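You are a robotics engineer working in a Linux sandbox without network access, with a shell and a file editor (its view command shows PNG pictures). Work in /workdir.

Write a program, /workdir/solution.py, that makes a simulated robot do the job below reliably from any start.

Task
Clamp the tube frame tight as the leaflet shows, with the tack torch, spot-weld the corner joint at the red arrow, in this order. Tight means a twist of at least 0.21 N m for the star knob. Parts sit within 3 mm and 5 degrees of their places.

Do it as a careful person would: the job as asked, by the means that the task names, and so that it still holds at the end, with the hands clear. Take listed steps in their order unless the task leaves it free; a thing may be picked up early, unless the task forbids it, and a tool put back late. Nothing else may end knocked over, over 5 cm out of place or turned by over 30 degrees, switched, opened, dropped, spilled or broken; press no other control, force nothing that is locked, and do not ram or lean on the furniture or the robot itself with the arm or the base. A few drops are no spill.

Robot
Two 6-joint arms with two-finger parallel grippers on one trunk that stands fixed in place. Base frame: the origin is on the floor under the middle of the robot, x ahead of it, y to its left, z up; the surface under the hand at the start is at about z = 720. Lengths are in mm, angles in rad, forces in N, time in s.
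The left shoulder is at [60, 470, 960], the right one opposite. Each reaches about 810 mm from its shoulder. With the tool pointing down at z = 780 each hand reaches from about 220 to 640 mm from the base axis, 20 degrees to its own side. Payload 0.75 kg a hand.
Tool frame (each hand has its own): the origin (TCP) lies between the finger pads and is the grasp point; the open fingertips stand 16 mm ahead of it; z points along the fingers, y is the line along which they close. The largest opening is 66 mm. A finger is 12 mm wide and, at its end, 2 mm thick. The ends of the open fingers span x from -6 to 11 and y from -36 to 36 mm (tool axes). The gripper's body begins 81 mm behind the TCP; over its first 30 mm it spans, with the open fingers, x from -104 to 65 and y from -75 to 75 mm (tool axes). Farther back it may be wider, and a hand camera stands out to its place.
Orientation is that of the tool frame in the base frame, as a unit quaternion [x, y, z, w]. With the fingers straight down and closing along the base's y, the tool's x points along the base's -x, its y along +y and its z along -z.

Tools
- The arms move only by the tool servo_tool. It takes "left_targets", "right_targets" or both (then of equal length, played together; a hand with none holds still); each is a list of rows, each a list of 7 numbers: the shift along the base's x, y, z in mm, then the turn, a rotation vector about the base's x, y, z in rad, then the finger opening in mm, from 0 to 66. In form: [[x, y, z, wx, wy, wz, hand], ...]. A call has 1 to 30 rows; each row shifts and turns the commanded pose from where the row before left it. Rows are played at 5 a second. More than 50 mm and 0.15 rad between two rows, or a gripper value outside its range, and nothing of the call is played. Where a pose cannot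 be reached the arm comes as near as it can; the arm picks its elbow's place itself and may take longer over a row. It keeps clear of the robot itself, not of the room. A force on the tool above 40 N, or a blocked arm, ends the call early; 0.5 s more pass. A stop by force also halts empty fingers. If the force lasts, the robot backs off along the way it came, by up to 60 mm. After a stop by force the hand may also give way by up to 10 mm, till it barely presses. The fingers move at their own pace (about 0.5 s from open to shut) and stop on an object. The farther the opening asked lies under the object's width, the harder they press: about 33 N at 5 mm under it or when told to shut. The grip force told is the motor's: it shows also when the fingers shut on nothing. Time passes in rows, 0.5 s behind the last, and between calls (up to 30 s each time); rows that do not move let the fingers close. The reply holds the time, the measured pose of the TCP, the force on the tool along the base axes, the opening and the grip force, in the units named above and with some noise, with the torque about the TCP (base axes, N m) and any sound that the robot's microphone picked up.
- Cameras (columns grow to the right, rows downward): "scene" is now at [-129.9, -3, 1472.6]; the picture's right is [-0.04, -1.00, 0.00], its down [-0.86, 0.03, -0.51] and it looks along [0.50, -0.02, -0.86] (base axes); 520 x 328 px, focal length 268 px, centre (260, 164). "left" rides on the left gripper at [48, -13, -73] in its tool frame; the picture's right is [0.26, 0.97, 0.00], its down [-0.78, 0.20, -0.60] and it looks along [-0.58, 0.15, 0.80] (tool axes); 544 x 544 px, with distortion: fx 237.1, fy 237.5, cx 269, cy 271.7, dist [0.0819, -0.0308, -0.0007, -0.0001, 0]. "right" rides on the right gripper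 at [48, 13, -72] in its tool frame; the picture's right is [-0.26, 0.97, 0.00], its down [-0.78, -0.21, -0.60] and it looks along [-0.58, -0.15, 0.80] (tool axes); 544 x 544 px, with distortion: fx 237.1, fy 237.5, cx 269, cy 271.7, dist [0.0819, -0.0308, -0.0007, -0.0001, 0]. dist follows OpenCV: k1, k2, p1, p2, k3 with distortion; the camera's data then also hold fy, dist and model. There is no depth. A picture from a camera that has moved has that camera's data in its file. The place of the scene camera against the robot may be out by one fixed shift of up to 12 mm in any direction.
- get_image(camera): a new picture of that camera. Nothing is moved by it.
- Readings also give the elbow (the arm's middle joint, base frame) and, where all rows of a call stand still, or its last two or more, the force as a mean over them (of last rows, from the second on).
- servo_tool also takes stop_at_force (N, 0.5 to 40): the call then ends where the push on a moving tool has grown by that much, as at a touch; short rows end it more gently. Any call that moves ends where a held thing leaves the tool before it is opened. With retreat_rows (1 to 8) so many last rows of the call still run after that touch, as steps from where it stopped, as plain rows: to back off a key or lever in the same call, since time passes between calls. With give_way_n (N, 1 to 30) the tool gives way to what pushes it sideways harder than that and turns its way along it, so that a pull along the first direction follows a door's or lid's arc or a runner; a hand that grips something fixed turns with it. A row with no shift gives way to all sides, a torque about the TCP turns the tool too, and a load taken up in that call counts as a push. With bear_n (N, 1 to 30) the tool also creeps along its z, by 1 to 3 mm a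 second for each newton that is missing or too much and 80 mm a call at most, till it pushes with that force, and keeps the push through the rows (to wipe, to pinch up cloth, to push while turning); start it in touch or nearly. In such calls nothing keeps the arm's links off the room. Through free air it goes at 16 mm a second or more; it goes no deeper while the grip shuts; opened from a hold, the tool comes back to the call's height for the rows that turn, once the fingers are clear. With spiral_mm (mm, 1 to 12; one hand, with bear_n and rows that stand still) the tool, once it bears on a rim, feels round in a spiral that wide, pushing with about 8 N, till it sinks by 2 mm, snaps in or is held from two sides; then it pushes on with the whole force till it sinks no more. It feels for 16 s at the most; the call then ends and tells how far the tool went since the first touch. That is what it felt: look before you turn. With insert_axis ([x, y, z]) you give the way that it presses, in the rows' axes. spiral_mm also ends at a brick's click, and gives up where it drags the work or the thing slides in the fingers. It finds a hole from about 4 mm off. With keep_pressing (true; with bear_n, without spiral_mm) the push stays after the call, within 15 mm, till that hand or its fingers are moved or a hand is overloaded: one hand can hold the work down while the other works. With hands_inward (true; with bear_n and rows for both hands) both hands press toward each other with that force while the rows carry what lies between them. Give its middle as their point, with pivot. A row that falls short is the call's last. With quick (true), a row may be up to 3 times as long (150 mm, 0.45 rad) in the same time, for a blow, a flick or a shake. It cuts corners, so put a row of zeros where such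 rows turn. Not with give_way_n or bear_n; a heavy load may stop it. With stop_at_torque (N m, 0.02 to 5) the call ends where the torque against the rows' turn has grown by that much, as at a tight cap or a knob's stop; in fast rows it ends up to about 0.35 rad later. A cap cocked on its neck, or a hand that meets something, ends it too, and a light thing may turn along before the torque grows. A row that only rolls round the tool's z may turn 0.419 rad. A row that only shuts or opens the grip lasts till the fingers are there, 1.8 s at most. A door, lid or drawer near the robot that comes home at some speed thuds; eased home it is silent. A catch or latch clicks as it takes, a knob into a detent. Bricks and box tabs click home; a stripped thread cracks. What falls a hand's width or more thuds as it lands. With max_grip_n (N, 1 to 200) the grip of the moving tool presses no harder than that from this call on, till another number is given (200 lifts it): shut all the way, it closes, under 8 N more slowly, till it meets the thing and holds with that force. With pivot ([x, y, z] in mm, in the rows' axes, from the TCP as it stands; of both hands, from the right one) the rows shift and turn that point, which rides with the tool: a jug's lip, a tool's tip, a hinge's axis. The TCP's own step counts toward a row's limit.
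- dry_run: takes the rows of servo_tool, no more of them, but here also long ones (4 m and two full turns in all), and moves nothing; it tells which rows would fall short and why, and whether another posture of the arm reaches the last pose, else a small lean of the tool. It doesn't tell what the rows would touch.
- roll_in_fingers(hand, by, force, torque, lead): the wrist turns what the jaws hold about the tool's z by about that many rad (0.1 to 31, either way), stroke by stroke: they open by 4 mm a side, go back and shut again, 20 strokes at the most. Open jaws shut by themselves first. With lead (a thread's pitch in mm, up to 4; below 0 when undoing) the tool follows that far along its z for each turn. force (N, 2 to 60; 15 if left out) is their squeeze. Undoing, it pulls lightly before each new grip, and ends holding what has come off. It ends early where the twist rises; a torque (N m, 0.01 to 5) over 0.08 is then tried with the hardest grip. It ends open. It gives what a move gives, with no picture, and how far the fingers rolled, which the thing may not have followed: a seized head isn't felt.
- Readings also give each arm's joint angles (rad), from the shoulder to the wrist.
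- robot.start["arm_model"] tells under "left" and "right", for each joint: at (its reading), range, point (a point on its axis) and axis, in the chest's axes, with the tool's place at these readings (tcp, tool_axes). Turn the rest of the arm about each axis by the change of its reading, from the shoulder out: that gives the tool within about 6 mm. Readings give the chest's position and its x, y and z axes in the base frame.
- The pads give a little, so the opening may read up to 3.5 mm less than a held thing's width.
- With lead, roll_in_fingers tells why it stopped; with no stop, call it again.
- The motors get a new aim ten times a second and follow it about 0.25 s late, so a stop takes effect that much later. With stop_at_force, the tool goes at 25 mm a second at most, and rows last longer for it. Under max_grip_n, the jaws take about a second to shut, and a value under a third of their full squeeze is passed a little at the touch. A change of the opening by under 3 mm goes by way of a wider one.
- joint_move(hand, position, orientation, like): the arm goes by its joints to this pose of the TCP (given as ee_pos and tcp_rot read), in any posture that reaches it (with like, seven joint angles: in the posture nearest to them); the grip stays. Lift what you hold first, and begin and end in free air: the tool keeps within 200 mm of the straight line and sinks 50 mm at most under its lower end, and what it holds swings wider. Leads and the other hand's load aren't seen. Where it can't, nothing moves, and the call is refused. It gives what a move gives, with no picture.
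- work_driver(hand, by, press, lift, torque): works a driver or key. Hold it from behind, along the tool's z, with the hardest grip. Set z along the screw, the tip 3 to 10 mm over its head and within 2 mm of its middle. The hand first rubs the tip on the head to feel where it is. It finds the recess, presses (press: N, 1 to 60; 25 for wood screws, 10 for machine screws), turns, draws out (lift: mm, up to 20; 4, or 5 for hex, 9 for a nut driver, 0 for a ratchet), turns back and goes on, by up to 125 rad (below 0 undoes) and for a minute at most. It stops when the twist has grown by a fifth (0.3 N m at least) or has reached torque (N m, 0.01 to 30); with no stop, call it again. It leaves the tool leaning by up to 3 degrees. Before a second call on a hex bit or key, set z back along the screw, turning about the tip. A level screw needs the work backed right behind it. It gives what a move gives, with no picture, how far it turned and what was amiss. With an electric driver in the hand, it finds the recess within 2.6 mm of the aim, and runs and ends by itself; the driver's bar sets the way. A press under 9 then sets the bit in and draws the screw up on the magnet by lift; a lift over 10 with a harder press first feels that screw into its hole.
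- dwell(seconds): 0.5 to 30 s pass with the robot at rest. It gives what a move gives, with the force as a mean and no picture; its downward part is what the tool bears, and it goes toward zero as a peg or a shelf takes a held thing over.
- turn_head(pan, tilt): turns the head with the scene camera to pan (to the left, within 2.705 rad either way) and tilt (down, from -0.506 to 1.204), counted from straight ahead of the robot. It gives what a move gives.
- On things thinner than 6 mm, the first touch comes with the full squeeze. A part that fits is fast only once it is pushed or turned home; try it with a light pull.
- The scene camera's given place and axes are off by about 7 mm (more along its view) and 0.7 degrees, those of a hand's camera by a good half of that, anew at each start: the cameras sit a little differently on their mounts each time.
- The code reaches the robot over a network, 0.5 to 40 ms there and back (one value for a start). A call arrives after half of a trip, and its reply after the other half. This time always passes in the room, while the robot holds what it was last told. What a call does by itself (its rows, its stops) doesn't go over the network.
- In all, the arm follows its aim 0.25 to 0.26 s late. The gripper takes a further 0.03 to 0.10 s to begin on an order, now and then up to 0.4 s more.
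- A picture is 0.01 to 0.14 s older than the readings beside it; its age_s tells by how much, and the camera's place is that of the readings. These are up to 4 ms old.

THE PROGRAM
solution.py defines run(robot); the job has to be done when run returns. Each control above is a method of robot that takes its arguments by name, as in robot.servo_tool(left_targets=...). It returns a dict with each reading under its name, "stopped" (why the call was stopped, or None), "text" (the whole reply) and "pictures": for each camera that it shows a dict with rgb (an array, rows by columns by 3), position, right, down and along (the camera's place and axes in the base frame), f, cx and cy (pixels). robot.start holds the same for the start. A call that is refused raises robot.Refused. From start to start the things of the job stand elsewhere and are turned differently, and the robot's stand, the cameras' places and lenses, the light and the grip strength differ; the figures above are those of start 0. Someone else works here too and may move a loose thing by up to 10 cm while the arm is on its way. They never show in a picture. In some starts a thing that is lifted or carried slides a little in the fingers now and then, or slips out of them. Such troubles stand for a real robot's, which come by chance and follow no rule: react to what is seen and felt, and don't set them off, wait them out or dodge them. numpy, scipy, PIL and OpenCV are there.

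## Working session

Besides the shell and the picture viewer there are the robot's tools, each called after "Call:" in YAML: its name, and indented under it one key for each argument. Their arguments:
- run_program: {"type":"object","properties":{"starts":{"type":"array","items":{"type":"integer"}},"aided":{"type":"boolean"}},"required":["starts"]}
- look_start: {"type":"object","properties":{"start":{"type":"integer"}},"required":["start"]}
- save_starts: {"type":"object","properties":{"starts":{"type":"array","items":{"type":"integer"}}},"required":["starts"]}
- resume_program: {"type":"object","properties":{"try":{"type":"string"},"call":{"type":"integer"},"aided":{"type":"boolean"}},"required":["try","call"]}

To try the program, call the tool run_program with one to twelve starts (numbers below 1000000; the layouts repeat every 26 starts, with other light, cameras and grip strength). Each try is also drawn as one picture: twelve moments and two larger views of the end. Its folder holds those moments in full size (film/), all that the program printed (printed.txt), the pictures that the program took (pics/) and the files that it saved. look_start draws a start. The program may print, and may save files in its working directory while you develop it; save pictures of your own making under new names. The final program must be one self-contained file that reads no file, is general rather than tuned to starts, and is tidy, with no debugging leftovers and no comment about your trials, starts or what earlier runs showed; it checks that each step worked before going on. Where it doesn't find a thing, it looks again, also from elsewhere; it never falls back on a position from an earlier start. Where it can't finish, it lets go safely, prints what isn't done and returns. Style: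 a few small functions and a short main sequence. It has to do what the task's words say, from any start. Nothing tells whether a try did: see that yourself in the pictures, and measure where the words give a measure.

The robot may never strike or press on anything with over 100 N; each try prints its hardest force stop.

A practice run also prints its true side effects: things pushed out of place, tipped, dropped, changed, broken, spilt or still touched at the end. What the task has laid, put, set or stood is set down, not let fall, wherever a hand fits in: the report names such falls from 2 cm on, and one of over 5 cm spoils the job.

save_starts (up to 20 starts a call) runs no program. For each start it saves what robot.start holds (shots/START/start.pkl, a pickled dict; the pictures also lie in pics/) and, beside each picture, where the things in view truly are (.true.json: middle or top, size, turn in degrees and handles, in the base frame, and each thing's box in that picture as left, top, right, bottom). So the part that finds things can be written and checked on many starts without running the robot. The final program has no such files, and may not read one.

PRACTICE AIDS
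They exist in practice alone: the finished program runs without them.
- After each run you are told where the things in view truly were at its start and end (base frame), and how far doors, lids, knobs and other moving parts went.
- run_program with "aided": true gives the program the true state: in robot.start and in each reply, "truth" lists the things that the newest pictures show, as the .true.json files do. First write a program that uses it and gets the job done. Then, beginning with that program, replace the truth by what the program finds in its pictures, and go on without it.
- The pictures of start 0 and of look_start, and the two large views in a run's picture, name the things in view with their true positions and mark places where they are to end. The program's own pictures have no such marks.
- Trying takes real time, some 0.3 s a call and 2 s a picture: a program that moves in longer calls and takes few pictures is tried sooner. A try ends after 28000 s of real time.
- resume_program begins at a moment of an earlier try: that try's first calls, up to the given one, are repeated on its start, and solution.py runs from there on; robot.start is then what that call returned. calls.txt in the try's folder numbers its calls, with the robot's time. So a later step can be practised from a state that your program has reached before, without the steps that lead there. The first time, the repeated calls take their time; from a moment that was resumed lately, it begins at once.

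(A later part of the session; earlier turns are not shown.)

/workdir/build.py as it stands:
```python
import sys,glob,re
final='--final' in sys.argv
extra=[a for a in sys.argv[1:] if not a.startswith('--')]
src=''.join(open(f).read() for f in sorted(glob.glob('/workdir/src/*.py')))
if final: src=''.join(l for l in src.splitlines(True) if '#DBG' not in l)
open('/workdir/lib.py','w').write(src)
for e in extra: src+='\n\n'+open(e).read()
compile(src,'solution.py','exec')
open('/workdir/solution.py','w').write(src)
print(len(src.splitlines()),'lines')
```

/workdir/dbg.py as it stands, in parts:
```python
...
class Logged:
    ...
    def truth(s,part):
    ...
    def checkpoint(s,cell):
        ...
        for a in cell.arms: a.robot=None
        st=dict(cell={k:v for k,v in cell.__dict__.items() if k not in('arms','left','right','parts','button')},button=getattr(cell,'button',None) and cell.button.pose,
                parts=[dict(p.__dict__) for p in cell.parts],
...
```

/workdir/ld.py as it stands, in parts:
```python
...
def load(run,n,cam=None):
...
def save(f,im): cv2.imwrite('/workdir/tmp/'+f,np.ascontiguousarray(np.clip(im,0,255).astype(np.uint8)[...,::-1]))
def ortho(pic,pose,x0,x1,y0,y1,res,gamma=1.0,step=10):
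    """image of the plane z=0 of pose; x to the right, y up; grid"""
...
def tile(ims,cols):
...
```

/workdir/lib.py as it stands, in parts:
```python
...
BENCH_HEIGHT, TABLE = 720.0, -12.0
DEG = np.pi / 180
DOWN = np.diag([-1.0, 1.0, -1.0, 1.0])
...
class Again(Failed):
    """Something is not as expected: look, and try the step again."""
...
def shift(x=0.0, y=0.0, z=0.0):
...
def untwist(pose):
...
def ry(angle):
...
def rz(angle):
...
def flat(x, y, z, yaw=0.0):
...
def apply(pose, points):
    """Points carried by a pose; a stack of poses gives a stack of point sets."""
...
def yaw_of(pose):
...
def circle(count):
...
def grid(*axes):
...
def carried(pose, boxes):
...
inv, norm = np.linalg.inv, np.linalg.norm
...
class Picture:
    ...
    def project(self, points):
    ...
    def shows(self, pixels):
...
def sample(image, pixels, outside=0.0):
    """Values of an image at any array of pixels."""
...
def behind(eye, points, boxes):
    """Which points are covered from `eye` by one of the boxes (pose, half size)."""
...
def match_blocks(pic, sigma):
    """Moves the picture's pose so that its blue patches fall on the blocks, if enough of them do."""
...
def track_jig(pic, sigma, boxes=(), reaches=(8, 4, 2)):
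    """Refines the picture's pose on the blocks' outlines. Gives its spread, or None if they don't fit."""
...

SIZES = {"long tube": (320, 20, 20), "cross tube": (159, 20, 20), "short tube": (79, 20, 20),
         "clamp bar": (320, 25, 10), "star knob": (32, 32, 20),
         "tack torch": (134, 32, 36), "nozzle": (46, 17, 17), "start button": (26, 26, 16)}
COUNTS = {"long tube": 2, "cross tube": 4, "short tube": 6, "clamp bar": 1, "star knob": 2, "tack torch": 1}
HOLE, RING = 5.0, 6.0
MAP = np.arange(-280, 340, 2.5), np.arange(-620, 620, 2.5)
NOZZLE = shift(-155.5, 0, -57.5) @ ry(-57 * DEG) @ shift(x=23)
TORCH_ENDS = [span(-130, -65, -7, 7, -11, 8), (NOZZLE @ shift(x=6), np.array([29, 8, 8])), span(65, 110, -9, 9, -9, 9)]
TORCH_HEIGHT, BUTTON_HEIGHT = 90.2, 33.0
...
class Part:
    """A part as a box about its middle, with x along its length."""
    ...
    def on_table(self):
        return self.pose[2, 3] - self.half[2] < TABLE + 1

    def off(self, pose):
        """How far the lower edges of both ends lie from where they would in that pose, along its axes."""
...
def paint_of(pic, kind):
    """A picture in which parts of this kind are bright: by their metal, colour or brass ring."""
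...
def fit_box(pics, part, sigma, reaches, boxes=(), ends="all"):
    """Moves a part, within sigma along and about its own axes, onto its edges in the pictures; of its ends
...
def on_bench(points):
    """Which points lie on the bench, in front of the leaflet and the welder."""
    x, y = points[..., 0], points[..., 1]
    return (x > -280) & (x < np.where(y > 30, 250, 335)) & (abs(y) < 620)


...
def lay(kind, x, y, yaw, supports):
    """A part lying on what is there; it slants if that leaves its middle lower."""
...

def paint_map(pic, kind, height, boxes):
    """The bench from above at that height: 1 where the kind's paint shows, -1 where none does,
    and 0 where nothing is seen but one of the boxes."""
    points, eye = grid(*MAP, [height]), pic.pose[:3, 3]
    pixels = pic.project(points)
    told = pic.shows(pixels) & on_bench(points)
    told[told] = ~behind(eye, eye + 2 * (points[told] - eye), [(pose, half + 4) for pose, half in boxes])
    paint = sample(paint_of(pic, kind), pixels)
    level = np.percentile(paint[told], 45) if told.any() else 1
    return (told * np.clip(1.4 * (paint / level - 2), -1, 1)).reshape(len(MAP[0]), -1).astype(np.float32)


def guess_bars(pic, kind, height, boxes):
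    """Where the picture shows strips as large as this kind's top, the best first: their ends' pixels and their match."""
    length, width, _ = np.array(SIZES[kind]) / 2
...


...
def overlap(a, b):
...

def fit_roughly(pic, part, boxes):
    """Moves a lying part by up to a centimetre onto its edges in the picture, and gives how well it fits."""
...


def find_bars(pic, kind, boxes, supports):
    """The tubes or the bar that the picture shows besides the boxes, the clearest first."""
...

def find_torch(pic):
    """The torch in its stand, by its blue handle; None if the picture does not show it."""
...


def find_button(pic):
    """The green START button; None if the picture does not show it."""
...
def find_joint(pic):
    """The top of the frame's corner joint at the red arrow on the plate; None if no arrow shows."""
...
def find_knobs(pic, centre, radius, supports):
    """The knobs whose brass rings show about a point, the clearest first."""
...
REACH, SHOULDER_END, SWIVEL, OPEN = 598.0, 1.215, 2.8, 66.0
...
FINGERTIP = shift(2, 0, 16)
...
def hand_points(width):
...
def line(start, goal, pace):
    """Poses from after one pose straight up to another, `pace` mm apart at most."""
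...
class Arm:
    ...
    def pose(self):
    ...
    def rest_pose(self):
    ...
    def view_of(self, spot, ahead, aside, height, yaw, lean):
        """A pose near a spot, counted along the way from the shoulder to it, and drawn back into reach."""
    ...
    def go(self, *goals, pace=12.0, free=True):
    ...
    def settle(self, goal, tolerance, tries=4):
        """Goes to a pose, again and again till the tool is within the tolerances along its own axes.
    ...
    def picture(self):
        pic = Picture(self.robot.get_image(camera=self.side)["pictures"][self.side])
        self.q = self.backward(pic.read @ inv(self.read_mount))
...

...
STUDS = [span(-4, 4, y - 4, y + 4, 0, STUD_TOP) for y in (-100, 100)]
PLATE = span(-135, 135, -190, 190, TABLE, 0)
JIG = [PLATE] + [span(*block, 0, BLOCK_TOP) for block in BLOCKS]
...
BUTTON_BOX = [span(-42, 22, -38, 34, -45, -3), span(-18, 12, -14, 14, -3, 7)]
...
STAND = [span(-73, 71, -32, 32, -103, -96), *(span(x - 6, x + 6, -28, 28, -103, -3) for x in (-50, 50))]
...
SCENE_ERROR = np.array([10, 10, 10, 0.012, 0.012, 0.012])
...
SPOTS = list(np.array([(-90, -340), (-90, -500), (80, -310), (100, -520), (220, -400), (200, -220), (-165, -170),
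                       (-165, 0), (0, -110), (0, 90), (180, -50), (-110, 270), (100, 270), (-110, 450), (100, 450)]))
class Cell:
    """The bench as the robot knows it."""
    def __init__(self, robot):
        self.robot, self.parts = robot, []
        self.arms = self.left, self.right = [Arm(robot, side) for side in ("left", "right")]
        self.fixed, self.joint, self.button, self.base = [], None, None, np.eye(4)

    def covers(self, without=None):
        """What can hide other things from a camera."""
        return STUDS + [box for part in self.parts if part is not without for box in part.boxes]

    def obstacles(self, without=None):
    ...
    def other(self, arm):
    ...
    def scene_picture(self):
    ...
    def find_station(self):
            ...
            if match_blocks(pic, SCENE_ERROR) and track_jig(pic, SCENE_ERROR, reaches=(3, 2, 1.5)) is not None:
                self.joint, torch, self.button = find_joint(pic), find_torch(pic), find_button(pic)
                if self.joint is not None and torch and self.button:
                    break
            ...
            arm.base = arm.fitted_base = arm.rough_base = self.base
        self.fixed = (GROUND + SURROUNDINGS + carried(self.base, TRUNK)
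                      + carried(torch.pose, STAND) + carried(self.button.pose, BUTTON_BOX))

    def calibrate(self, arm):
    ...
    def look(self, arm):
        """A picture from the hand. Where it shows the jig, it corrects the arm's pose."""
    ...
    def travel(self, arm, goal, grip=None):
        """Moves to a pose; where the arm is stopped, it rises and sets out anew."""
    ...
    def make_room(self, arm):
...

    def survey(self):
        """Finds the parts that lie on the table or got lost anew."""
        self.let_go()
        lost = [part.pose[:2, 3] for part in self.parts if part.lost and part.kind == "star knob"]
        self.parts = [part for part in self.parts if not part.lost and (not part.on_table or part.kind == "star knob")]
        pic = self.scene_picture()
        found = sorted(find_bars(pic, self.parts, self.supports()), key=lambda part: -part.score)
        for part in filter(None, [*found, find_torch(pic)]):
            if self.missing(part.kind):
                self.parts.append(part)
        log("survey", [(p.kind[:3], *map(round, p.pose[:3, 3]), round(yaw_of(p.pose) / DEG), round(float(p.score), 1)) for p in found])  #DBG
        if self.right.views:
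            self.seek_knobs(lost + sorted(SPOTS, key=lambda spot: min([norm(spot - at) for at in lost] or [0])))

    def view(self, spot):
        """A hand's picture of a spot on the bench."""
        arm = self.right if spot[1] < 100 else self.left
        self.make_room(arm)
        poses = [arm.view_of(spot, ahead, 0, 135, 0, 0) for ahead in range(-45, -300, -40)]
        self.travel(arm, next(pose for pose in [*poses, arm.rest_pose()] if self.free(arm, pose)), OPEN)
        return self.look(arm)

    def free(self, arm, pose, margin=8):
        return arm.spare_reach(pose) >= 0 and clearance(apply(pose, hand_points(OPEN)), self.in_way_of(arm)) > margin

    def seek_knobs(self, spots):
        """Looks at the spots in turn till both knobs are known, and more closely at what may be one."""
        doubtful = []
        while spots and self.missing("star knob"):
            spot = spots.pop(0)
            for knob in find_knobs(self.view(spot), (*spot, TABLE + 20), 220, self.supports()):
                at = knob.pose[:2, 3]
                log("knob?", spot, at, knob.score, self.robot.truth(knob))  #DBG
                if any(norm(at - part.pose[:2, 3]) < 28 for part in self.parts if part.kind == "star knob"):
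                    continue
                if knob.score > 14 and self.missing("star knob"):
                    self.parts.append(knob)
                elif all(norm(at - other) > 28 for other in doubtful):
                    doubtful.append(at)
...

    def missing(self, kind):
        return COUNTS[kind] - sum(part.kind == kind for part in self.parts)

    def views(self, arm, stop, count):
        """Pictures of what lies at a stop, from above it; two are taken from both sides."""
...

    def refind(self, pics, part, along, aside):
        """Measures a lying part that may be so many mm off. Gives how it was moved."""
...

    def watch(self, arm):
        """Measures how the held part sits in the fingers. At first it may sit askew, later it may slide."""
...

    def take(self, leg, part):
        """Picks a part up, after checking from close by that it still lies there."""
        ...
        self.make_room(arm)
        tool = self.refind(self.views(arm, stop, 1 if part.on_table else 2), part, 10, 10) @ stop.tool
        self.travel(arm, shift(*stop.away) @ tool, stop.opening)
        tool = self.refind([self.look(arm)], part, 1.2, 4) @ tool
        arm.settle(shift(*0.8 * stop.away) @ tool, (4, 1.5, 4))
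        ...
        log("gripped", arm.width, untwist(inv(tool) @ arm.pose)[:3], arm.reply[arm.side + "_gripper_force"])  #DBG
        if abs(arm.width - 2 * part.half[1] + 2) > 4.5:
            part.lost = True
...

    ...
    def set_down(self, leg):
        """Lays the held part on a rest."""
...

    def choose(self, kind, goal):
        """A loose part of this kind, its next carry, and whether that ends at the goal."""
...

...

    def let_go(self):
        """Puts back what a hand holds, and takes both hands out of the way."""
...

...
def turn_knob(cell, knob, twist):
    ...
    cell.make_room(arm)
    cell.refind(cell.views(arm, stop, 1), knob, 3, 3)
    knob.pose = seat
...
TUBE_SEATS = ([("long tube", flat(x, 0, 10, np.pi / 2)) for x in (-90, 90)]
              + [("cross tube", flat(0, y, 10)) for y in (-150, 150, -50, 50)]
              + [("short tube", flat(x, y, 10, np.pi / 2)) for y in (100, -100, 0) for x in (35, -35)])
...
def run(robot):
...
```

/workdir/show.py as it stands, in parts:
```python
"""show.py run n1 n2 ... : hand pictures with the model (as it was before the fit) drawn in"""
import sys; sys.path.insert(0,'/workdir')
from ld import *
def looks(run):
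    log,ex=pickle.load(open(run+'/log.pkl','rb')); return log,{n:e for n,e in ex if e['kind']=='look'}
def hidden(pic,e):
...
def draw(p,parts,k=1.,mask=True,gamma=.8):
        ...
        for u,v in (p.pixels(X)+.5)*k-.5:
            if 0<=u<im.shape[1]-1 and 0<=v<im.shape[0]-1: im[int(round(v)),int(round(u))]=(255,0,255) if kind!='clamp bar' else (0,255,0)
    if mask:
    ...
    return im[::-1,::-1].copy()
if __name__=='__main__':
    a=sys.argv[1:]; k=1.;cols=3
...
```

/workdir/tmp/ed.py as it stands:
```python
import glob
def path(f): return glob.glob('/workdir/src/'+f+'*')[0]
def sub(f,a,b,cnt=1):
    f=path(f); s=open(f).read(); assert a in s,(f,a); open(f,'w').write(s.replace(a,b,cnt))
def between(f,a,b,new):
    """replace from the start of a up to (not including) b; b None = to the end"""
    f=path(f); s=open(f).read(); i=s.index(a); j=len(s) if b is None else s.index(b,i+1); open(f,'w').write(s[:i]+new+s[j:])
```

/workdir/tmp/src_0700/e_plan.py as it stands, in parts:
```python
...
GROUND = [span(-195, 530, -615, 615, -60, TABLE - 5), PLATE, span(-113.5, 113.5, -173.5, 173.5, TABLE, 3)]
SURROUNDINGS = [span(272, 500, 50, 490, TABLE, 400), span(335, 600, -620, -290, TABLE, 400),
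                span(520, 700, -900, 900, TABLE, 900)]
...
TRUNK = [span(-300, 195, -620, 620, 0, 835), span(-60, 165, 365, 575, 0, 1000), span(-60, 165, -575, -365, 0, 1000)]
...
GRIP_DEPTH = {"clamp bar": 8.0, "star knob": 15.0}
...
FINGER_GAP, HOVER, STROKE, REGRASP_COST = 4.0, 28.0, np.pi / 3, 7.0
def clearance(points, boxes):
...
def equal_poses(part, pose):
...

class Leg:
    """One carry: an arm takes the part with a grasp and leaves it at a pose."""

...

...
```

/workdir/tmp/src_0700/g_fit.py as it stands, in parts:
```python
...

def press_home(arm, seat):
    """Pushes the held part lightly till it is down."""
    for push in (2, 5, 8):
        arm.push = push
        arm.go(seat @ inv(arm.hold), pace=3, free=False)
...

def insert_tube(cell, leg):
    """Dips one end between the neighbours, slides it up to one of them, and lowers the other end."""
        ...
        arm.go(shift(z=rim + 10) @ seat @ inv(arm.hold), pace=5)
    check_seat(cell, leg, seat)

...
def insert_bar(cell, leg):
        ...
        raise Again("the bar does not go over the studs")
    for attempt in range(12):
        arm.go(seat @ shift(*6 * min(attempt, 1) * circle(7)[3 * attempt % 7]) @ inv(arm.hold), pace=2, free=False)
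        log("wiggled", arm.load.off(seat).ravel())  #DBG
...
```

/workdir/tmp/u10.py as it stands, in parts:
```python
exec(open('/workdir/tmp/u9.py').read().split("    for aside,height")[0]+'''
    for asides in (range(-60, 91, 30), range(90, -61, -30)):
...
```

```bash
cd /workdir && cat > tmp/s4.py <<'E'
import sys,time; sys.path.insert(0,'/workdir'); sys.path.insert(0,'/workdir/tmp')
from show import *
def scenes(run):
    log,_=pickle.load(open(run+'/log.pkl','rb'))
    return [(l[0],l[3].get('truth')) for l in log if l[1]=='get_image' and l[2]['camera']=='scene']
def setup(run):
    S=scenes(run); p=load(run,S[0][0]); p.pose=shift(z=TABLE-BENCH_HEIGHT)@p.read
    assert match_blocks(p,SCENE_ERROR) and track_jig(p,SCENE_ERROR,reaches=(3,2,1.5)) is not None
    base=p.pose@inv(p.read); o=inv(base)[:3,3]; J=np.array([round((o[0]-15)/50)*50+15,round((o[1]-40)/50)*50+40,732])
    torch=find_torch(p); b=find_button(p)
    return dict(S),base,J,STUDS+torch.boxes+carried(torch.pose,STAND)+carried(b.pose,BUTTON_BOX)
def test(run,n,pic=None):
    S,base,J,boxes=setup(run); n=n or list(S)[1]
    tr=S[n]; p=load(run,n); p.pose=base@p.read
    placed=[Part(k,s) for k,s in TUBE_SEATS if any(t['name']==k and norm(np.array(t['centre'])-J-s[:3,3])<3.5 and t['tilt']%90<4 for t in tr)]
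    boxes=boxes+[q.box for q in placed]; sup=JIG+[q.box for q in placed]; t0=time.time(); out=[]
    for kind in ('clamp bar','long tube','cross tube','short tube'):
        miss=COUNTS[kind]-sum(q.kind==kind for q in placed)
        if not miss: continue
        f=find_bars(p,kind,boxes,sup)
        T=[t for t in tr if t['name']==kind]
        for k,part in enumerate(f[:miss+2]):
            e=min((part.pose[:3,3]-(np.array(t['centre'])-J) for t in T),key=norm)
            out.append(('*' if k>=miss else '')+f"{kind[0:2]}{part.score:.1f}"+(str([round(v) for v in e]).replace(' ','') if norm(e)>5 else ''))
        out+=['MISS']*(miss-len(f))
        boxes=boxes+[q.box for q in f[:miss]]
    print(run[-11:],n,' '.join(out),'%.0fs'%(time.time()-t0),flush=True)
if __name__=='__main__':
  for a in sys.argv[1:]:
    r,s,n=map(int,a.split(':')); test(f'/workdir/runs/{r:03d}_start{s}',n)
E
(python3 tmp/s4.py 51:27:0 51:28:0 51:29:0 51:32:0 51:33:0 51:35:0 51:42:0 51:43:0 49:39:0 > tmp/o1.txt 2>&1 &) ; python3 tmp/s4.py 49:46:0 51:27:475 51:28:137 51:28:335 51:28:427 51:28:520 51:28:568 51:29:263 51:29:468 51:35:73 51:42:317 51:42:408 51:42:552; sleep 5; cat tmp/o1.txt
```

```text
049_start46 4 cl2.4 lo2.5 lo2.5 *lo2.1[-9,96,0] *lo2.0[-27,45,0] cr2.5 cr2.4 cr2.4 cr2.4 *cr1.6[115,35,0] *cr1.6[137,-176,0] sh2.5 sh2.5 sh2.4[-10,4,12] sh2.4 sh2.4 sh2.4 *sh1.8[110,262,0] *sh1.6[74,600,0] 18s
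051_start27 475 cl2.3 4s
051_start28 137 cl2.3 cr2.6 cr2.4 cr2.4 cr2.4 *cr1.3[175,-289,0] sh2.5 sh2.4 sh2.4 sh2.4 sh2.3 sh1.8 *sh1.6[102,180,0] 10s
051_start28 335 cl2.3 sh2.5 sh2.4 sh2.4 sh2.3 sh1.9 *sh1.7[74,257,0] 6s
051_start28 427 cl2.3 sh2.5 sh2.3 sh1.9 sh1.9 *sh1.7[74,257,0] 6s
051_start28 520 cl2.3 sh1.9[-5,0,5] sh1.9 *sh1.6[272,26,-15] 6s
051_start28 568 cl2.3 sh1.9[-7,0,5] sh1.9 *sh1.6[270,28,-15] 7s
051_start29 263 cl2.4 cr1.9[-22,0,1] *cr1.8[249,280,-12] sh2.5 sh2.5 sh2.4 sh2.4 sh2.3 sh2.2 *sh1.8[57,696,0] *sh1.5[62,360,0] 11s
051_start29 468 cl2.4 sh2.5 sh2.5 sh2.3 sh1.8[211,369,-12] *sh1.6 *sh1.5[216,32,-12] 6s
051_start35 73 cl2.4 lo2.4 lo2.3 *lo1.5[264,-16,0] *lo1.4[-24,53,0] cr2.5 cr2.5 cr2.4 cr2.4 *cr1.6[127,10,0] *cr1.2[238,-316,0] sh2.5 sh2.4 sh2.4 sh2.4 sh2.4 sh2.3 *sh1.6[83,586,0] *sh1.6[164,224,0] 16s
051_start42 317 cl2.4 sh2.6 sh2.5 sh2.5 sh2.4 sh2.3 sh1.6[251,-26,-15] *sh1.5[-5,7,5] 7s
051_start42 408 cl2.4 sh2.6 sh2.5 sh2.4 sh2.3 sh1.6[250,-26,-12] 6s
051_start42 552 cl2.4 cr2.4 *cr1.6[252,-122,-8] sh2.6 sh2.5 sh2.4 sh2.3 sh1.6[246,-35,-32] *sh1.4 10s
051_start27 4 cl2.3 lo2.5 lo2.5 *lo1.4[238,83,0] *lo1.4[1,104,0] cr2.5 cr2.5 cr2.4 cr2.3 *cr1.4[36,-729,0] *cr1.4[166,-306,0] sh2.5 sh2.4 sh2.3 sh2.3 sh2.3 sh2.2 *sh2.0[115,152,0] 14s
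051_start28 4 cl2.3 lo2.6 lo2.5 *lo1.2[152,110,0] *lo1.2[176,61,0] cr2.5 cr2.4 cr2.4 cr2.4 *cr1.4[175,-289,0] sh2.5 sh2.4 sh2.4 sh2.4 sh2.3 sh1.9 *sh1.6[102,180,0] 15s
051_start29 4 cl2.4 lo2.6 lo2.5 *lo2.0[-27,45,0] *lo1.6[212,-37,0] cr2.5 cr2.4 cr2.4 cr2.1 *cr1.7[89,34,0] *cr1.6[138,-162,0] sh2.5 sh2.5 sh2.4 sh2.4 sh2.3 sh2.2 *sh1.8[56,697,0] *sh1.6[62,360,0] 18s
051_start32 4 cl2.4 lo2.5 lo2.5 *lo1.8[216,67,0] *lo1.6[-10,111,0] cr2.5 cr2.4 cr2.4 cr2.4 *cr1.7[117,-4,0] sh2.5 sh2.4 sh2.4 sh2.4 sh2.3 sh2.3 *sh1.5[25,430,0] *sh1.5[52,307,0] 18s
051_start33 4 cl2.4 lo2.6 lo2.6 *lo1.8[177,-6,0] *lo1.8[-45,55,0] cr2.5 cr2.4 cr2.4 cr2.4 *cr1.8[159,-211,0] *cr1.8[124,-1,0] sh2.5 sh2.4 sh2.4 sh2.4 sh2.4 sh2.4 *sh1.8[97,317,0] *sh1.8[90,649,0] 14s
051_start35 4 cl2.4 lo2.5 lo2.5 *lo1.5[264,-15,0] *lo1.4[-23,54,0] cr2.5 cr2.5 cr2.4 cr2.4 *cr1.5[128,11,0] *cr1.2[238,-316,0] sh2.5 sh2.4 sh2.4 sh2.4 sh2.4 sh2.3 *sh1.6[83,586,0] *sh1.5[164,224,0] 15s
051_start42 4 cl2.4 lo2.5 lo2.5 *lo1.4[241,-43,0] *lo1.3[26,76,0] cr2.5 cr2.5 cr2.5 cr2.4 *cr1.5[140,-254,0] sh2.6 sh2.5 sh2.5 sh2.4 sh2.3 sh2.3 *sh1.6[128,347,0] 13s
```

```bash
cd /workdir && cat > tmp/s5.py <<'E'
import sys; sys.path.insert(0,'/workdir/tmp')
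from s4 import *
ims=[]
for a in sys.argv[1:]:
    r,s,n=map(int,a.split(':')); run=f'/workdir/runs/{r:03d}_start{s}'
    S,base,J,boxes=setup(run); n=n or list(S)[1]; p=load(run,n); p.pose=base@p.read
    print([(t['name'],np.array(t['centre'])-J,t['size'],t['yaw']) for t in S[n] if not any(w in t['name'] for w in('tube','knob','bar','torch'))])
    im=ortho(p,shift(z=8),-280,420,-620,620,2.5,step=50)
    m=paint_map(p,'short tube',8,boxes); m=np.repeat(((m.T[::-1]+1)*127)[...,None],3,2)
    ims+=[im,m]
save('a.png',tile(ims,4))
E
python3 tmp/s5.py 49:46:0 51:29:468 51:27:0 51:33:0 | cut -c1-700
```

```text
[]
[]
[]
[]
```

View /workdir/tmp/a.png

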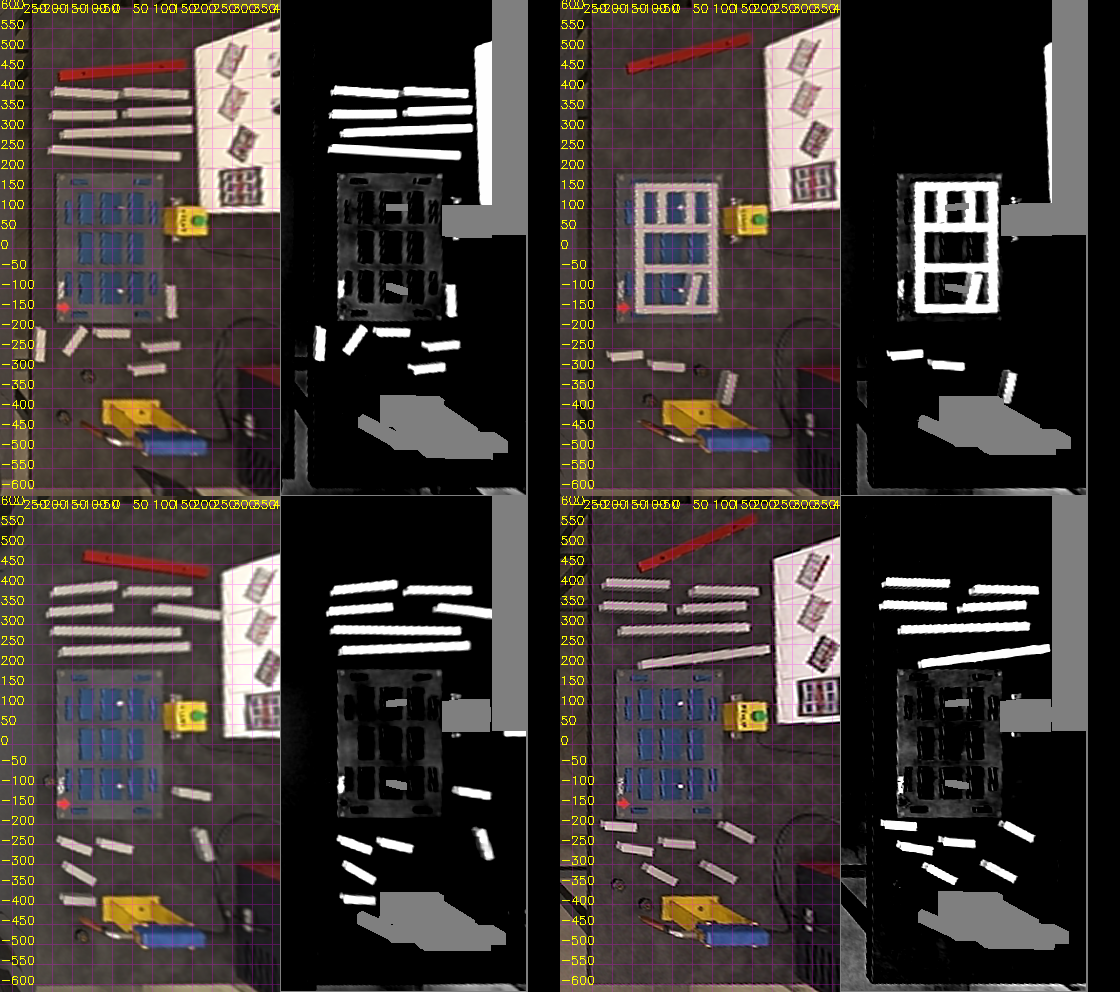

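```bash
cd /workdir/tmp && cat > e71.py <<'E'
from ed import *
sub('c_parts','''MAP = np.arange(-280, 340, 2.5), np.arange(-620, 620, 2.5)
''','''BARS = ("clamp bar", "long tube", "cross tube", "short tube")
MAP = np.arange(-290, 340, 2.5), np.arange(-595, 595, 2.5)
''')
sub('c_parts','< TABLE + 1\n','< TABLE + 2.5\n')
sub('c_parts','return (x > -280) & (x < np.where(y > 30, 250, 335)) & (abs(y) < 620)','return (x > -285) & (x < np.where(y > 30, 265, 335)) & (abs(y) < 620)')
between('c_parts','def paint_map(','def guess_bars(','''def paint_map(pic, kind, height, boxes):
    """The bench from above at that height: 1 where the kind's paint shows, -1 where none does,
    and 0 where nothing is seen but one of the boxes or something wide and bright."""
    points, eye = grid(*MAP, [height]), pic.pose[:3, 3]
    pixels, bench = pic.project(points), on_bench(points)
    told = pic.shows(pixels) & bench
    told[told] = ~behind(eye, eye + 2 * (points[told] - eye), [(pose, half + 4) for pose, half in boxes])
    paint = sample(paint_of(pic, kind), pixels)
    paint = told * np.clip(1.4 * (paint / np.percentile(paint[told] if told.any() else 1, 45) - 2), -1, 1)
    paint, bright = (np.float32(values).reshape(len(MAP[0]), -1) for values in (paint, (paint > 0) | ~bench))
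    return paint * (cv2.dilate(cv2.blur(bright, (31, 31)), np.ones((21, 21))) < 0.75)


''')
between('c_parts','def fit_roughly(','def find_torch(','''def fit_lying(pics, part, boxes, along=12, aside=10, ends="all"):
    """Moves a lying part that may be so many mm off onto its edges, and gives how well it fits.
    Two pictures also tell its height and slant."""
    reach = max(aside * pics[0].focal[0] / norm(part.pose[:3, 3] - pics[0].pose[:3, 3]), 3)
    uneven = 4.0 if len(pics) > 1 else 0.01
    sigma = np.array([along, aside, uneven, 1e-5, uneven / part.half[0], aside / 100])
    return fit_box(pics, part, sigma, (reach, max(reach / 2.5, 2), min(reach / 2, 2)), boxes, ends)


def find_bars(pics, kind, boxes, supports):
    """The tubes or the bar that the pictures show besides the boxes, the clearest first."""
    found, thick = [], SIZES[kind][2]
    for pic, height in itertools.product(pics, (TABLE + thick, 12 + thick)):
        for pixels, match in guess_bars(pic, kind, height, boxes):
            for part in (lay_under(pic, kind, pixels, start, supports) for start in (height, height + 12)):
                fit = fit_lying(pics, part, boxes, ends="all" if part.on_table else "clear")
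                part.score = fit + match - part.pose[2, 3] / 100
                found += [part] if fit > 0.45 and fit + match > 1.2 else []
    parts = []
    for part in sorted(found, key=lambda part: -part.score):
        if not any(overlap(part, other) for other in parts):
            parts.append(part)
    return parts


''')
E
python3 e71.py; cd /workdir; python3 build.py; sed -i 's/find_bars(p,kind/find_bars([p],kind/' tmp/s4.py
(python3 tmp/s4.py 51:27:0 51:28:0 51:29:0 51:32:0 51:33:0 51:35:0 51:42:0 51:43:0 49:39:0 > tmp/o1.txt 2>&1 &) ; python3 tmp/s4.py 49:46:0 51:27:475 51:28:137 51:28:335 51:28:427 51:28:520 51:28:568 51:29:263 51:29:468 51:35:73 51:42:317 51:42:408 51:42:552; sleep 15; cat tmp/o1.txt
```

```text
1719 lines
049_start46 4 cl2.5 lo2.6 lo2.4 *lo2.0[-9,96,0] *lo2.0[-27,45,0] cr2.5 cr2.4 cr2.4 cr2.3 sh2.5 sh2.5 sh2.5 sh2.5 sh2.4 sh2.4 16s
051_start27 475 cl2.4 5s
051_start28 137 cl2.4 cr2.6 cr2.5 cr2.4 cr2.4 sh2.5 sh2.5 sh2.4 sh2.4 sh2.3 sh1.9 10s
051_start28 335 cl2.4 sh2.5 sh2.4 sh2.4 sh2.4 sh1.9 7s
051_start28 427 cl2.4 sh2.5 sh2.4 sh1.9 sh1.6 8s
051_start28 520 cl2.4 sh1.9 sh1.6[-5,-2,5] 7s
051_start28 568 cl2.4 sh1.9 sh1.6[-7,-1,5] 8s
051_start29 263 cl2.5 cr1.7[-17,0,1] sh2.5 sh2.5 sh2.5 sh2.4 sh2.3 sh2.2 11s
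051_start29 468 cl2.5 sh2.5 sh2.5 sh2.3 sh1.5 6s
051_start35 73 cl2.5 lo2.4 lo2.3 *lo1.5[-24,53,0] *lo1.4[-9,108,0] cr2.5 cr2.5 cr2.4 cr2.4 sh2.6 sh2.5 sh2.5 sh2.4 sh2.4 sh2.4 14s
051_start42 317 cl2.4 sh2.6 sh2.5 sh2.5 sh2.4 sh2.3 sh1.4[-10,2,11] 6s
051_start42 408 cl2.4 sh2.6 sh2.5 sh2.4 sh2.3 MISS 7s
051_start42 552 cl2.4 cr2.4 sh2.6 sh2.5 sh2.4 sh2.3 sh1.0 9s
051_start27 4 cl2.4 lo2.6 lo2.5 *lo1.4[1,104,0] *lo1.4[238,83,0] cr2.5 cr2.5 cr2.5 cr2.2 *cr1.4[36,-729,0] sh2.5 sh2.4 sh2.4 sh2.3 sh2.3 sh2.3 13s
051_start28 4 cl2.4 lo2.6 lo2.6 *lo1.2[176,61,0] cr2.5 cr2.4 cr2.4 cr2.4 sh2.5 sh2.5 sh2.4 sh2.4 sh2.3 sh1.9 14s
051_start29 4 cl2.5 lo2.6 lo2.5 *lo2.0[-27,45,0] *lo1.3[192,82,0] cr2.5 cr2.4 cr2.4 cr2.2 *cr1.6[15,-726,0] sh2.5 sh2.5 sh2.5 sh2.4 sh2.3 sh2.3 16s
051_start32 4 cl2.5 lo2.5 lo2.5 *lo1.6[-10,111,0] *lo1.6[-40,54,0] cr2.5 cr2.4 cr2.4 cr2.3 sh2.5 sh2.4 sh2.4 sh2.4 sh2.3 sh2.3 14s
051_start33 4 cl2.5 lo2.6 lo2.5 *lo1.8[-45,55,0] cr2.5 cr2.4 cr2.4 cr2.4 sh2.5 sh2.5 sh2.4 sh2.4 sh2.4 sh2.4 15s
051_start35 4 cl2.5 lo2.6 lo2.5 *lo1.4[-23,54,0] *lo1.4[-10,109,0] cr2.5 cr2.5 cr2.4 cr2.4 sh2.6 sh2.5 sh2.5 sh2.4 sh2.4 sh2.4 13s
051_start42 4 cl2.4 lo2.6 lo2.6 *lo1.3[26,76,0] cr2.5 cr2.5 cr2.5 cr2.5 sh2.6 sh2.5 sh2.5 sh2.4 sh2.4 sh2.3 14s
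051_start43 4 cl2.5 lo2.6 lo2.6 *lo2.3[22,93,0] *lo1.3[7,47,0] cr2.5 cr2.5 cr2.4 cr2.4 *cr1.5[-36,-728,0] sh2.5 sh2.5 sh2.5 sh2.4 sh2.3 sh2.2 15s
049_start39 4 cl2.5 lo2.6 lo2.5 *lo1.8[-73,50,0] cr2.6 cr2.5 cr2.5 cr2.4 *cr1.5[41,-710,0] sh2.5 sh2.5 sh2.5 sh2.5 sh2.4 sh2.3 9s
```

```bash
cd /workdir/tmp && cat > e72.py <<'E'
from ed import *
sub('f_cell','''        self.robot, self.parts = robot, []
''','''        self.robot, self.parts, self.gone = robot, [], []
''')
sub('f_cell','''        self.fixed, self.joint, self.button, self.base = [], None, None, np.eye(4)
''','''        self.fixed, self.fixtures, self.joint, self.base = [], STUDS, None, np.eye(4)
''')
sub('f_cell','''        return STUDS + [box for part in self.parts''','''        return self.fixtures + [box for part in self.parts''')
sub('f_cell','''                self.joint, torch, self.button = find_joint(pic), find_torch(pic), find_button(pic)
                if self.joint is not None and torch and self.button:''','''                self.joint, torch, button = find_joint(pic), find_torch(pic), find_button(pic)
                if self.joint is not None and torch and button:''')
sub('f_cell','''        self.fixed = (GROUND + SURROUNDINGS + carried(self.base, TRUNK)
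                      + carried(torch.pose, STAND) + carried(self.button.pose, BUTTON_BOX))
''','''        self.fixed = GROUND + SURROUNDINGS + carried(self.base, TRUNK)
        self.fixtures = STUDS + carried(torch.pose, STAND) + carried(button.pose, BUTTON_BOX)
''')
between('f_cell','    def survey(self):','    def free(self','''    def survey(self):
        """Checks that the loose parts lie where they did, and seeks the others: first where they got lost,
        then with the head's camera, then all over the bench."""
        self.let_go()
        pic = self.scene_picture()
        lost = [part for part in self.parts if part.lost]
        self.gone += lost
        self.parts = [part for part in self.parts if not part.lost]
        self.parts = [part for part in self.parts if part.kind not in BARS or not part.on_table
                      or fit_lying([pic], part, self.covers(part)) > 0.6]
        places = [part.pose[:2, 3] for part in lost]
        self.seek(places)
        self.gather([pic], 1.8, self.gone)
        if self.missing("tack torch"):
            self.parts += filter(None, [find_torch(pic)])
        self.seek(sorted(SPOTS, key=lambda spot: min([norm(spot - place) for place in places] or [0])))
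        log("survey", [(p.kind[:3], *map(round, p.pose[:3, 3]), round(yaw_of(p.pose) / DEG)) for p in self.parts if not p.placed])  #DBG

    def gather(self, pics, least, refuted=()):
        """Adds the missing tubes, or the bar, as far as the pictures show them that clearly."""
        for kind in filter(self.missing, BARS):
            supports = JIG + [part.box for part in self.parts if part.kind in BARS]
            for part in find_bars(pics, kind, self.covers(), supports):
                known = any(overlap(part, other) for other in self.parts)
                void = any(norm(part.pose[:3, 3] - other.pose[:3, 3]) < 8 for other in refuted)
                log("found", len(pics), kind, part.pose[:3, 3], round(part.score, 2), known, void, self.robot.truth(part)) if self.gone else 0  #DBG
                if part.score > least and self.missing(kind) and not known and not void:
                    self.parts.append(part)

    def view(self, spot, aside=0):
        """A hand's picture of a spot on the bench."""
        arm = self.right if spot[1] < 100 else self.left
        self.make_room(arm)
        poses = [arm.view_of(spot, ahead, aside, 135, -aside / 3, 0) for ahead in range(-45, -300, -40)]
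        self.travel(arm, next(pose for pose in [*poses, arm.rest_pose()] if self.free(arm, pose)), OPEN)
        return self.look(arm)

''')
between('f_cell','    def seek_knobs(self','    def missing(self','''    def seek(self, spots):
        """Looks at the spots in turn till all parts are known, and more closely at what may be a knob."""
        spots, doubtful = list(spots), []
        while spots and self.right.views and any(map(self.missing, (*BARS, "star knob"))):
            spot = spots.pop(0)
            pics = [self.view(spot, aside) for aside in ((-50, 50) if any(map(self.missing, BARS)) else (0,))]
            self.gather(pics, 1.0)
            for knob in find_knobs(pics[-1], (*spot, TABLE + 20), 220, self.supports()):
                at = knob.pose[:2, 3]
                if any(norm(at - part.pose[:2, 3]) < 28 for part in self.parts if part.kind == "star knob"):
                    continue
                log("knob?", spot, at, knob.score, self.robot.truth(knob))  #DBG
                if knob.score > 14 and self.missing("star knob"):
                    self.parts.append(knob)
                elif self.missing("star knob") and all(norm(at - other) > 28 for other in doubtful):
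                    doubtful.append(at)
                    spots.insert(0, at)

''')
between('f_cell','    def refind(self','    def watch(self','''    def refind(self, pics, part, rough=True):
        """Measures a lying part anew, whose place is known roughly or nearly. Gives how it was moved."""
        before, fits = part.pose, []
        for along in (0, -12, 12) if rough else (0,):
            part.pose = before @ shift(x=along)
            bounds = (8, 10, "all" if part.on_table else "clear") if rough else (1.2, 4, "none")
            fits.append((fit_lying(pics, part, self.covers(part), *bounds) - abs(along) / 200, part.pose))
        score, part.pose = max(fits, key=lambda fit: fit[0])
        log("refind", part.kind, np.array([f[0] for f in fits]), getattr(part, "info", None), untwist(inv(before) @ part.pose) * [1, 1, 1, 57, 57, 57], self.robot.truth(part))  #DBG
        if score < (0.5 if part.on_table else 0.4):
            part.pose, part.lost = before, True
            raise Again(f"the {part.kind} is not where it was")
        return part.pose @ inv(before)

''')
sub('f_cell','1 if part.on_table else 2), part, 10, 10) @','1 if part.on_table else 2), part) @')
sub('f_cell','part, 1.2, 4) @ tool','part, rough=False) @ tool')
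sub('h_knob','cell.views(arm, stop, 1), knob, 3, 3)','cell.views(arm, stop, 1), knob, rough=False)')
sub('f_cell','if abs(arm.width - 2 * part.half[1] + 2) > 4.5:','if not -6.5 < arm.width - 2 * part.half[1] < 9:')
between('f_cell','    def choose(self','    def let_go(self','''    def rests(self, part):
        others = [other.box for other in self.parts if other is not part and not other.placed]
        return rests_for(part, self.supports(), STUDS + others)

    def choose(self, kind, goal):
        """A loose part of this kind, its next carry, and whether that ends at the goal."""
        for arm in self.arms:
            arm.base = arm.fitted_base
        loose, plans = [part for part in self.parts if part.kind == kind and not part.placed], []
        loose.sort(key=lambda part: norm(part.pose[:2, 3] - goal[:2, 3]) - 40 * part.pose[2, 3])
        for part in loose:
            plan = plan_leg(self.arms, part, goal, self.rests(part), self.obstacles(part))
            plans += [(part, *plan)] if plan else []
            if not part.on_table and not plan:
                self.shove(part, goal)
            if plan and (plan[0].cost < 20 or not part.on_table):
                return plans[-1]
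        if plans:
            return min(plans, key=lambda plan: plan[1].cost)
        for part in loose:
            self.shove(part, goal)
        raise Again(f"no {kind} is within reach")

    def shove(self, part, goal):
        """Pushes a part that the fingers cannot get at to where they can, if there is a way."""
        boxes = self.obstacles(part)
        for moved, (arm, tools) in shoves(self.arms, part, self.supports(), boxes):
            if plan_leg(self.arms, moved, goal, self.rests(moved), boxes):
                log("SHOVE", part.kind, part.pose[:3, 3], moved.pose[:3, 3], arm.side, tools[1][:3, 2])  #DBG
                self.make_room(arm)
                self.travel(arm, tools[0], 0)
                self.look(arm)
                if arm.settle(tools[1], (2, 2, 2)):
                    arm.go(tools[2], pace=4, free=False)
                arm.go(tools[3] @ inv(tools[2]) @ arm.pose)
                part.pose, part.lost = moved.pose, True
                raise Again(f"the {part.kind} had to be pushed clear")

    def lay_flat(self, leg, part):
        """Lays a tube that is held across its corners on a rest, where it falls on a face."""
        stops = [best_stop(leg.arm, part, leg.grasp, equal_poses(part, rest), rest, self.obstacles(part))
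                 for rest in self.rests(part)]
        leg.leave = min(filter(None, stops), key=lambda stop: stop.cost, default=leg.leave)
        self.set_down(leg)

    def bring(self, kind, goal, fit):
        """Sees to it that a part of this kind is at the goal, where `fit` puts it in. Gives the part."""
        for part in self.parts:
            if part.placed and norm(part.pose[:3, 3] - goal[:3, 3]) < 12:
                return part
        for _ in range(4):
            part, leg, last = self.choose(kind, goal)
            log("LEG", kind, goal[:2, 3], "from", part.pose[:3, 3].round(), leg.arm.side, "s", (leg.grasp @ FINGERTIP)[0, 3].round(), "lean", (np.arcsin(leg.grasp[0, 2]) / DEG).round(), "cost", np.array([leg.cost, leg.take.cost, leg.leave.cost]), last or (leg.leave.tool @ inv(leg.grasp))[:3, 3])  #DBG
            self.take(leg, part)
            if not last:
                self.set_down(leg)
            elif leg.arm.width > 2 * part.half[1] + 2.5:
                self.lay_flat(leg, part)
            else:
                fit(self, leg)
                part.pose, part.placed = goal, True
                return part
        raise Again(f"the {kind} does not get to its place")

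''')
between('e_plan','class Leg:','class Leg:'[:0]+'    """One carry','''def shoves(arms, part, supports, boxes):
    """The free places to which shut fingers can push a part: the part there, an arm, and its four poses on the way."""
    hand, level = hand_points(0), part.half[2] - GRIP_DEPTH.get(part.kind, 11.0)
    for share, face in itertools.product((1, 2), (0, 2, 1, 3)):
        heading, behind_it = part.pose @ rz(face * np.pi / 2), part.half[face % 2] + 15
        way = heading[:3, 0] * share * (10 + behind_it / 2)
        moved = lay(part.kind, *(part.pose[:3, 3] + way)[:2], yaw_of(part.pose), supports)
        passed = np.concatenate([apply(part.pose, part.points * 0.7) + u * way for u in (0.5, 1)])
        if moved.pose[2, 3] > part.pose[2, 3] + 1 or clearance(passed, boxes) < 0:
            continue
        for lean, yaw, arm in itertools.product((0, 20, -20, 40), range(4), arms):
            start = heading @ shift(-behind_it, 0, level) @ rz(yaw * np.pi / 2) @ ry(-lean * DEG) @ DOWN @ inv(FINGERTIP)
            end = shift(*way + 9 * heading[:3, 0]) @ start
            tools = [shift(z=HOVER) @ start, start, end, shift(z=HOVER) @ shift(*-3 * heading[:3, 0]) @ end]
            swept = np.concatenate([apply(tool, hand) for tool in (*tools, *line(start, end, 20))])
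            if min(map(arm.spare_reach, tools)) > 0 and clearance(swept, boxes) > 1:
                yield moved, (arm, tools)
                break


class Leg:
''')
between('g_fit','def press_home(','def insert_tube(','''def work_in(arm, seat, wiggle):
    """Where the held part rests on an edge, wiggles it by these shifts till it drops; then pushes it lightly home."""
    for aside in wiggle:
        log("wiggle", arm.load.off(seat).ravel())  #DBG
        if arm.load.off(seat)[:, 2].mean() < 3:
            break
        arm.go(seat @ shift(*aside, -1) @ inv(arm.hold), pace=2, free=False)
    for arm.push in (2, 5, 8):
        arm.go(seat @ inv(arm.hold), pace=3, free=False)
        log("press", arm.load.off(seat).ravel())  #DBG
        if arm.load.off(seat)[:, 2].mean() < 1.2:
            break
    arm.push = 0


''')
sub('g_fit','''        press_home(arm, seat)
        cell.watch(arm)
        log("in?", tube.off(seat).ravel())  #DBG
        if (tube.off(seat)[:, 2] < 6.5).all():''','''        back = -np.sign(tube.off(seat)[:, 1].mean())
        work_in(arm, seat, [(0, back * aside) for aside in (3, 6, -3, -6, 8)])
        cell.watch(arm)
        log("in?", tube.off(seat).ravel())  #DBG
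        if tube.off(seat)[:, 2].mean() < 3.5 and tube.off(seat)[:, 2].max() < 6.5:''')
between('g_fit','''    for attempt in range(12):
        arm.go(seat @ shift(*6''','''    check_seat(cell, leg, seat)''','''    work_in(arm, seat, [(0, 0), *6 * circle(7)[3 * np.arange(11) % 7]])
''')
E
python3 e72.py; cd /workdir; grep -n "button" src/*.py | head; sed -i "s/,button=getattr(cell,'button',None) and cell.button.pose,/,/" dbg.py; python3 build.py; sed -n '/^def insert_bar/,$p' src/g_fit.py; sed -n '/^class Leg/,+6p' src/e_plan.py
```

```text
src/c_parts.py:7:         "tack torch": (134, 32, 36), "nozzle": (46, 17, 17), "start button": (26, 26, 16)}
src/c_parts.py:265:def find_button(pic):
src/c_parts.py:266:    """The green START button; None if the picture does not show it."""
src/c_parts.py:271:            return Part("start button", shift(*centre))
src/f_cell.py:57:                self.joint, torch, button = find_joint(pic), find_torch(pic), find_button(pic)
src/f_cell.py:58:                if self.joint is not None and torch and button:
src/f_cell.py:66:        self.fixtures = STUDS + carried(torch.pose, STAND) + carried(button.pose, BUTTON_BOX)
1791 lines
def insert_bar(cell, leg):
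    """Lowers the bar's holes over both studs, and wiggles it where it catches on them."""
    arm, seat = leg.arm, leg.leave.tool @ inv(leg.grasp)
    rim = STUD_TOP - 20
    cell.travel(arm, shift(z=rim + 15) @ seat @ inv(arm.hold))
    cell.watch(arm)
    for _ in range(3):
        lower(cell, arm, seat, rim, (1.2, 1.2, 3), 12)
        cell.watch(arm)
        if (arm.load.off(seat)[:, 2] < rim - 2).all():
            break
    else:
        raise Again("the bar does not go over the studs")
    work_in(arm, seat, [(0, 0), *6 * circle(7)[3 * np.arange(11) % 7]])
    check_seat(cell, leg, seat)
class Leg:
    """One carry: an arm takes the part with a grasp and leaves it at a pose."""

    def __init__(self, arm, grasp, take, leave, cost):
        self.arm, self.grasp, self.take, self.leave, self.cost = arm, grasp, take, leave, cost
```

```bash
cd /workdir && cat > tmp/p1.py <<'E'
"""offline planner stress test"""
import sys,time; sys.path.insert(0,'/workdir'); sys.path.insert(0,'/workdir/tmp')
from s3 import *
import lib
lib.log=lambda *a:None
def make(n):
    st=pickle.load(open(f'/workdir/shots/{n}/start.pkl','rb'))
    class R: start=st
    cell=Cell(R); JJ={(465,-60):(0,6,14,19,25),(415,-10):(1,4,8,11,21,22),(465,40):(2,12,23,24),(465,-10):(3,5,10),(515,-10):(7,),(515,-60):(9,15,18),(415,40):(13,16),(515,-110):(17,),(465,-110):(20,)}
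    J=np.array([*next(k for k,v in JJ.items() if n in v),732]); cell.base=shift(*-J)
    for a in cell.arms: a.base=a.fitted_base=cell.base
    tr={}
    for f in glob.glob(f'/workdir/shots/{n}/pics/*.true.json'):
        t=json.load(open(f)); t=t if isinstance(t,list) else t['things']
        for x in t: tr[(x['name'],*x['centre'])]=x
    cell.parts=[Part(t['name'],flat(*(np.array(t['centre'])-J)[:2],TABLE+SIZES[t['name']][2]/2,t['yaw']*DEG)) for t in tr.values() if t['name'] in BARS+('star knob',)]
    torch=Part('tack torch',shift(60,-420,TORCH_HEIGHT)); cell.parts.append(torch)
    cell.fixed=GROUND+SURROUNDINGS+carried(cell.base,TRUNK); cell.fixtures=STUDS+carried(torch.pose,STAND)+carried(shift(195,65,33),BUTTON_BOX)
    return cell,J
SEATS=TUBE_SEATS+[('clamp bar',flat(0,0,25,np.pi/2)),('star knob',flat(0,100,47)),('star knob',flat(0,-100,47))]
def can_shove(cell,part,goal):
    boxes=cell.obstacles(part)
    for moved,(arm,tools) in shoves(cell.arms,part,cell.supports(),boxes):
        if plan_leg(cell.arms,moved,goal,cell.rests(moved),boxes): return (moved.pose[:2,3]-part.pose[:2,3]).round()
if __name__=='__main__':
  rng=np.random.default_rng(int(sys.argv[1]))
  for trial in range(int(sys.argv[2])):
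    n=rng.integers(26); cell,J=make(n); k=rng.integers(15)
    if not any(p.kind==SEATS[k][0] for p in cell.parts): continue
    # the moved part is the last of its kind, or the one just asked for
    for kind,seat in SEATS[:k]:
        c=[p for p in cell.parts if p.kind==kind and not p.placed]
        if c: p=c[rng.integers(len(c))]; p.pose,p.placed=seat,True
    kind,goal=SEATS[k]; c=[p for p in cell.parts if p.kind==kind and not p.placed]
    if not c: continue
    part=c[rng.integers(len(c))]; old=part.pose
    for _ in range(200):
        a=rng.uniform(0,6.28); d=rng.uniform(10,90)
        part.pose=shift(d*np.cos(a),d*np.sin(a))@old@rz(rng.normal()*.1)
        pts=apply(part.pose,part.points)
        if clearance(pts,cell.covers(part)+[PLATE]+SURROUNDINGS)>1 and pts[:,0].min()+J[0]>225 and abs(pts[:,1]).max()<600: break
    t0=time.time(); plan=plan_leg(cell.arms,part,goal,cell.rests(part),cell.obstacles(part))
    print(n,J[:2],kind,goal[:2,3],part.pose[:2,3].round(),round(yaw_of(part.pose)/DEG),'left',len(c),('ok %.0f'%plan[0].cost) if plan else ('NOPLAN',can_shove(cell,part,goal),'gap %.1f'%clearance(pts,cell.covers(part)+[PLATE])),'%.0fs'%(time.time()-t0),flush=True)
E
nohup python3 tmp/p1.py 1 500 > tmp/p1.txt 2>&1 &
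sleep 20; cat /workdir/tmp/p1.txt
```

```text
12 [465  40] short tube [-35. 100.] [  72. -273.] -98 left 5 ok 11 4s
6 [465 -60] short tube [ 35. 100.] [ 174. -281.] -148 left 6 ok 7 1s
19 [465 -60] long tube [90.  0.] [-26. 277.] 4 left 1 ok 12 6s
23 [465  40] cross tube [  0. 150.] [-14. 318.] 1 left 3 ok 2 1s
19 [465 -60] star knob [  0. 100.] [-130. -508.] 114 left 2 ok 5 1s
16 [415  40] short tube [ 35. 100.] [  19. -256.] 6 left 6 ok 12 3s
5 [465 -10] short tube [  35. -100.] [ 184. -156.] -8 left 4 ok 4 1s
13 [415  40] cross tube [  0. 150.] [167. 414.] 2 left 3 ok 2 1s
20 [ 465 -110] short tube [ 35. 100.] [ -13. -238.] 1 left 6 ok 4 1s
17 [ 515 -110] star knob [  0. 100.] [ -48. -489.] -90 left 1 ok 4 1s
```

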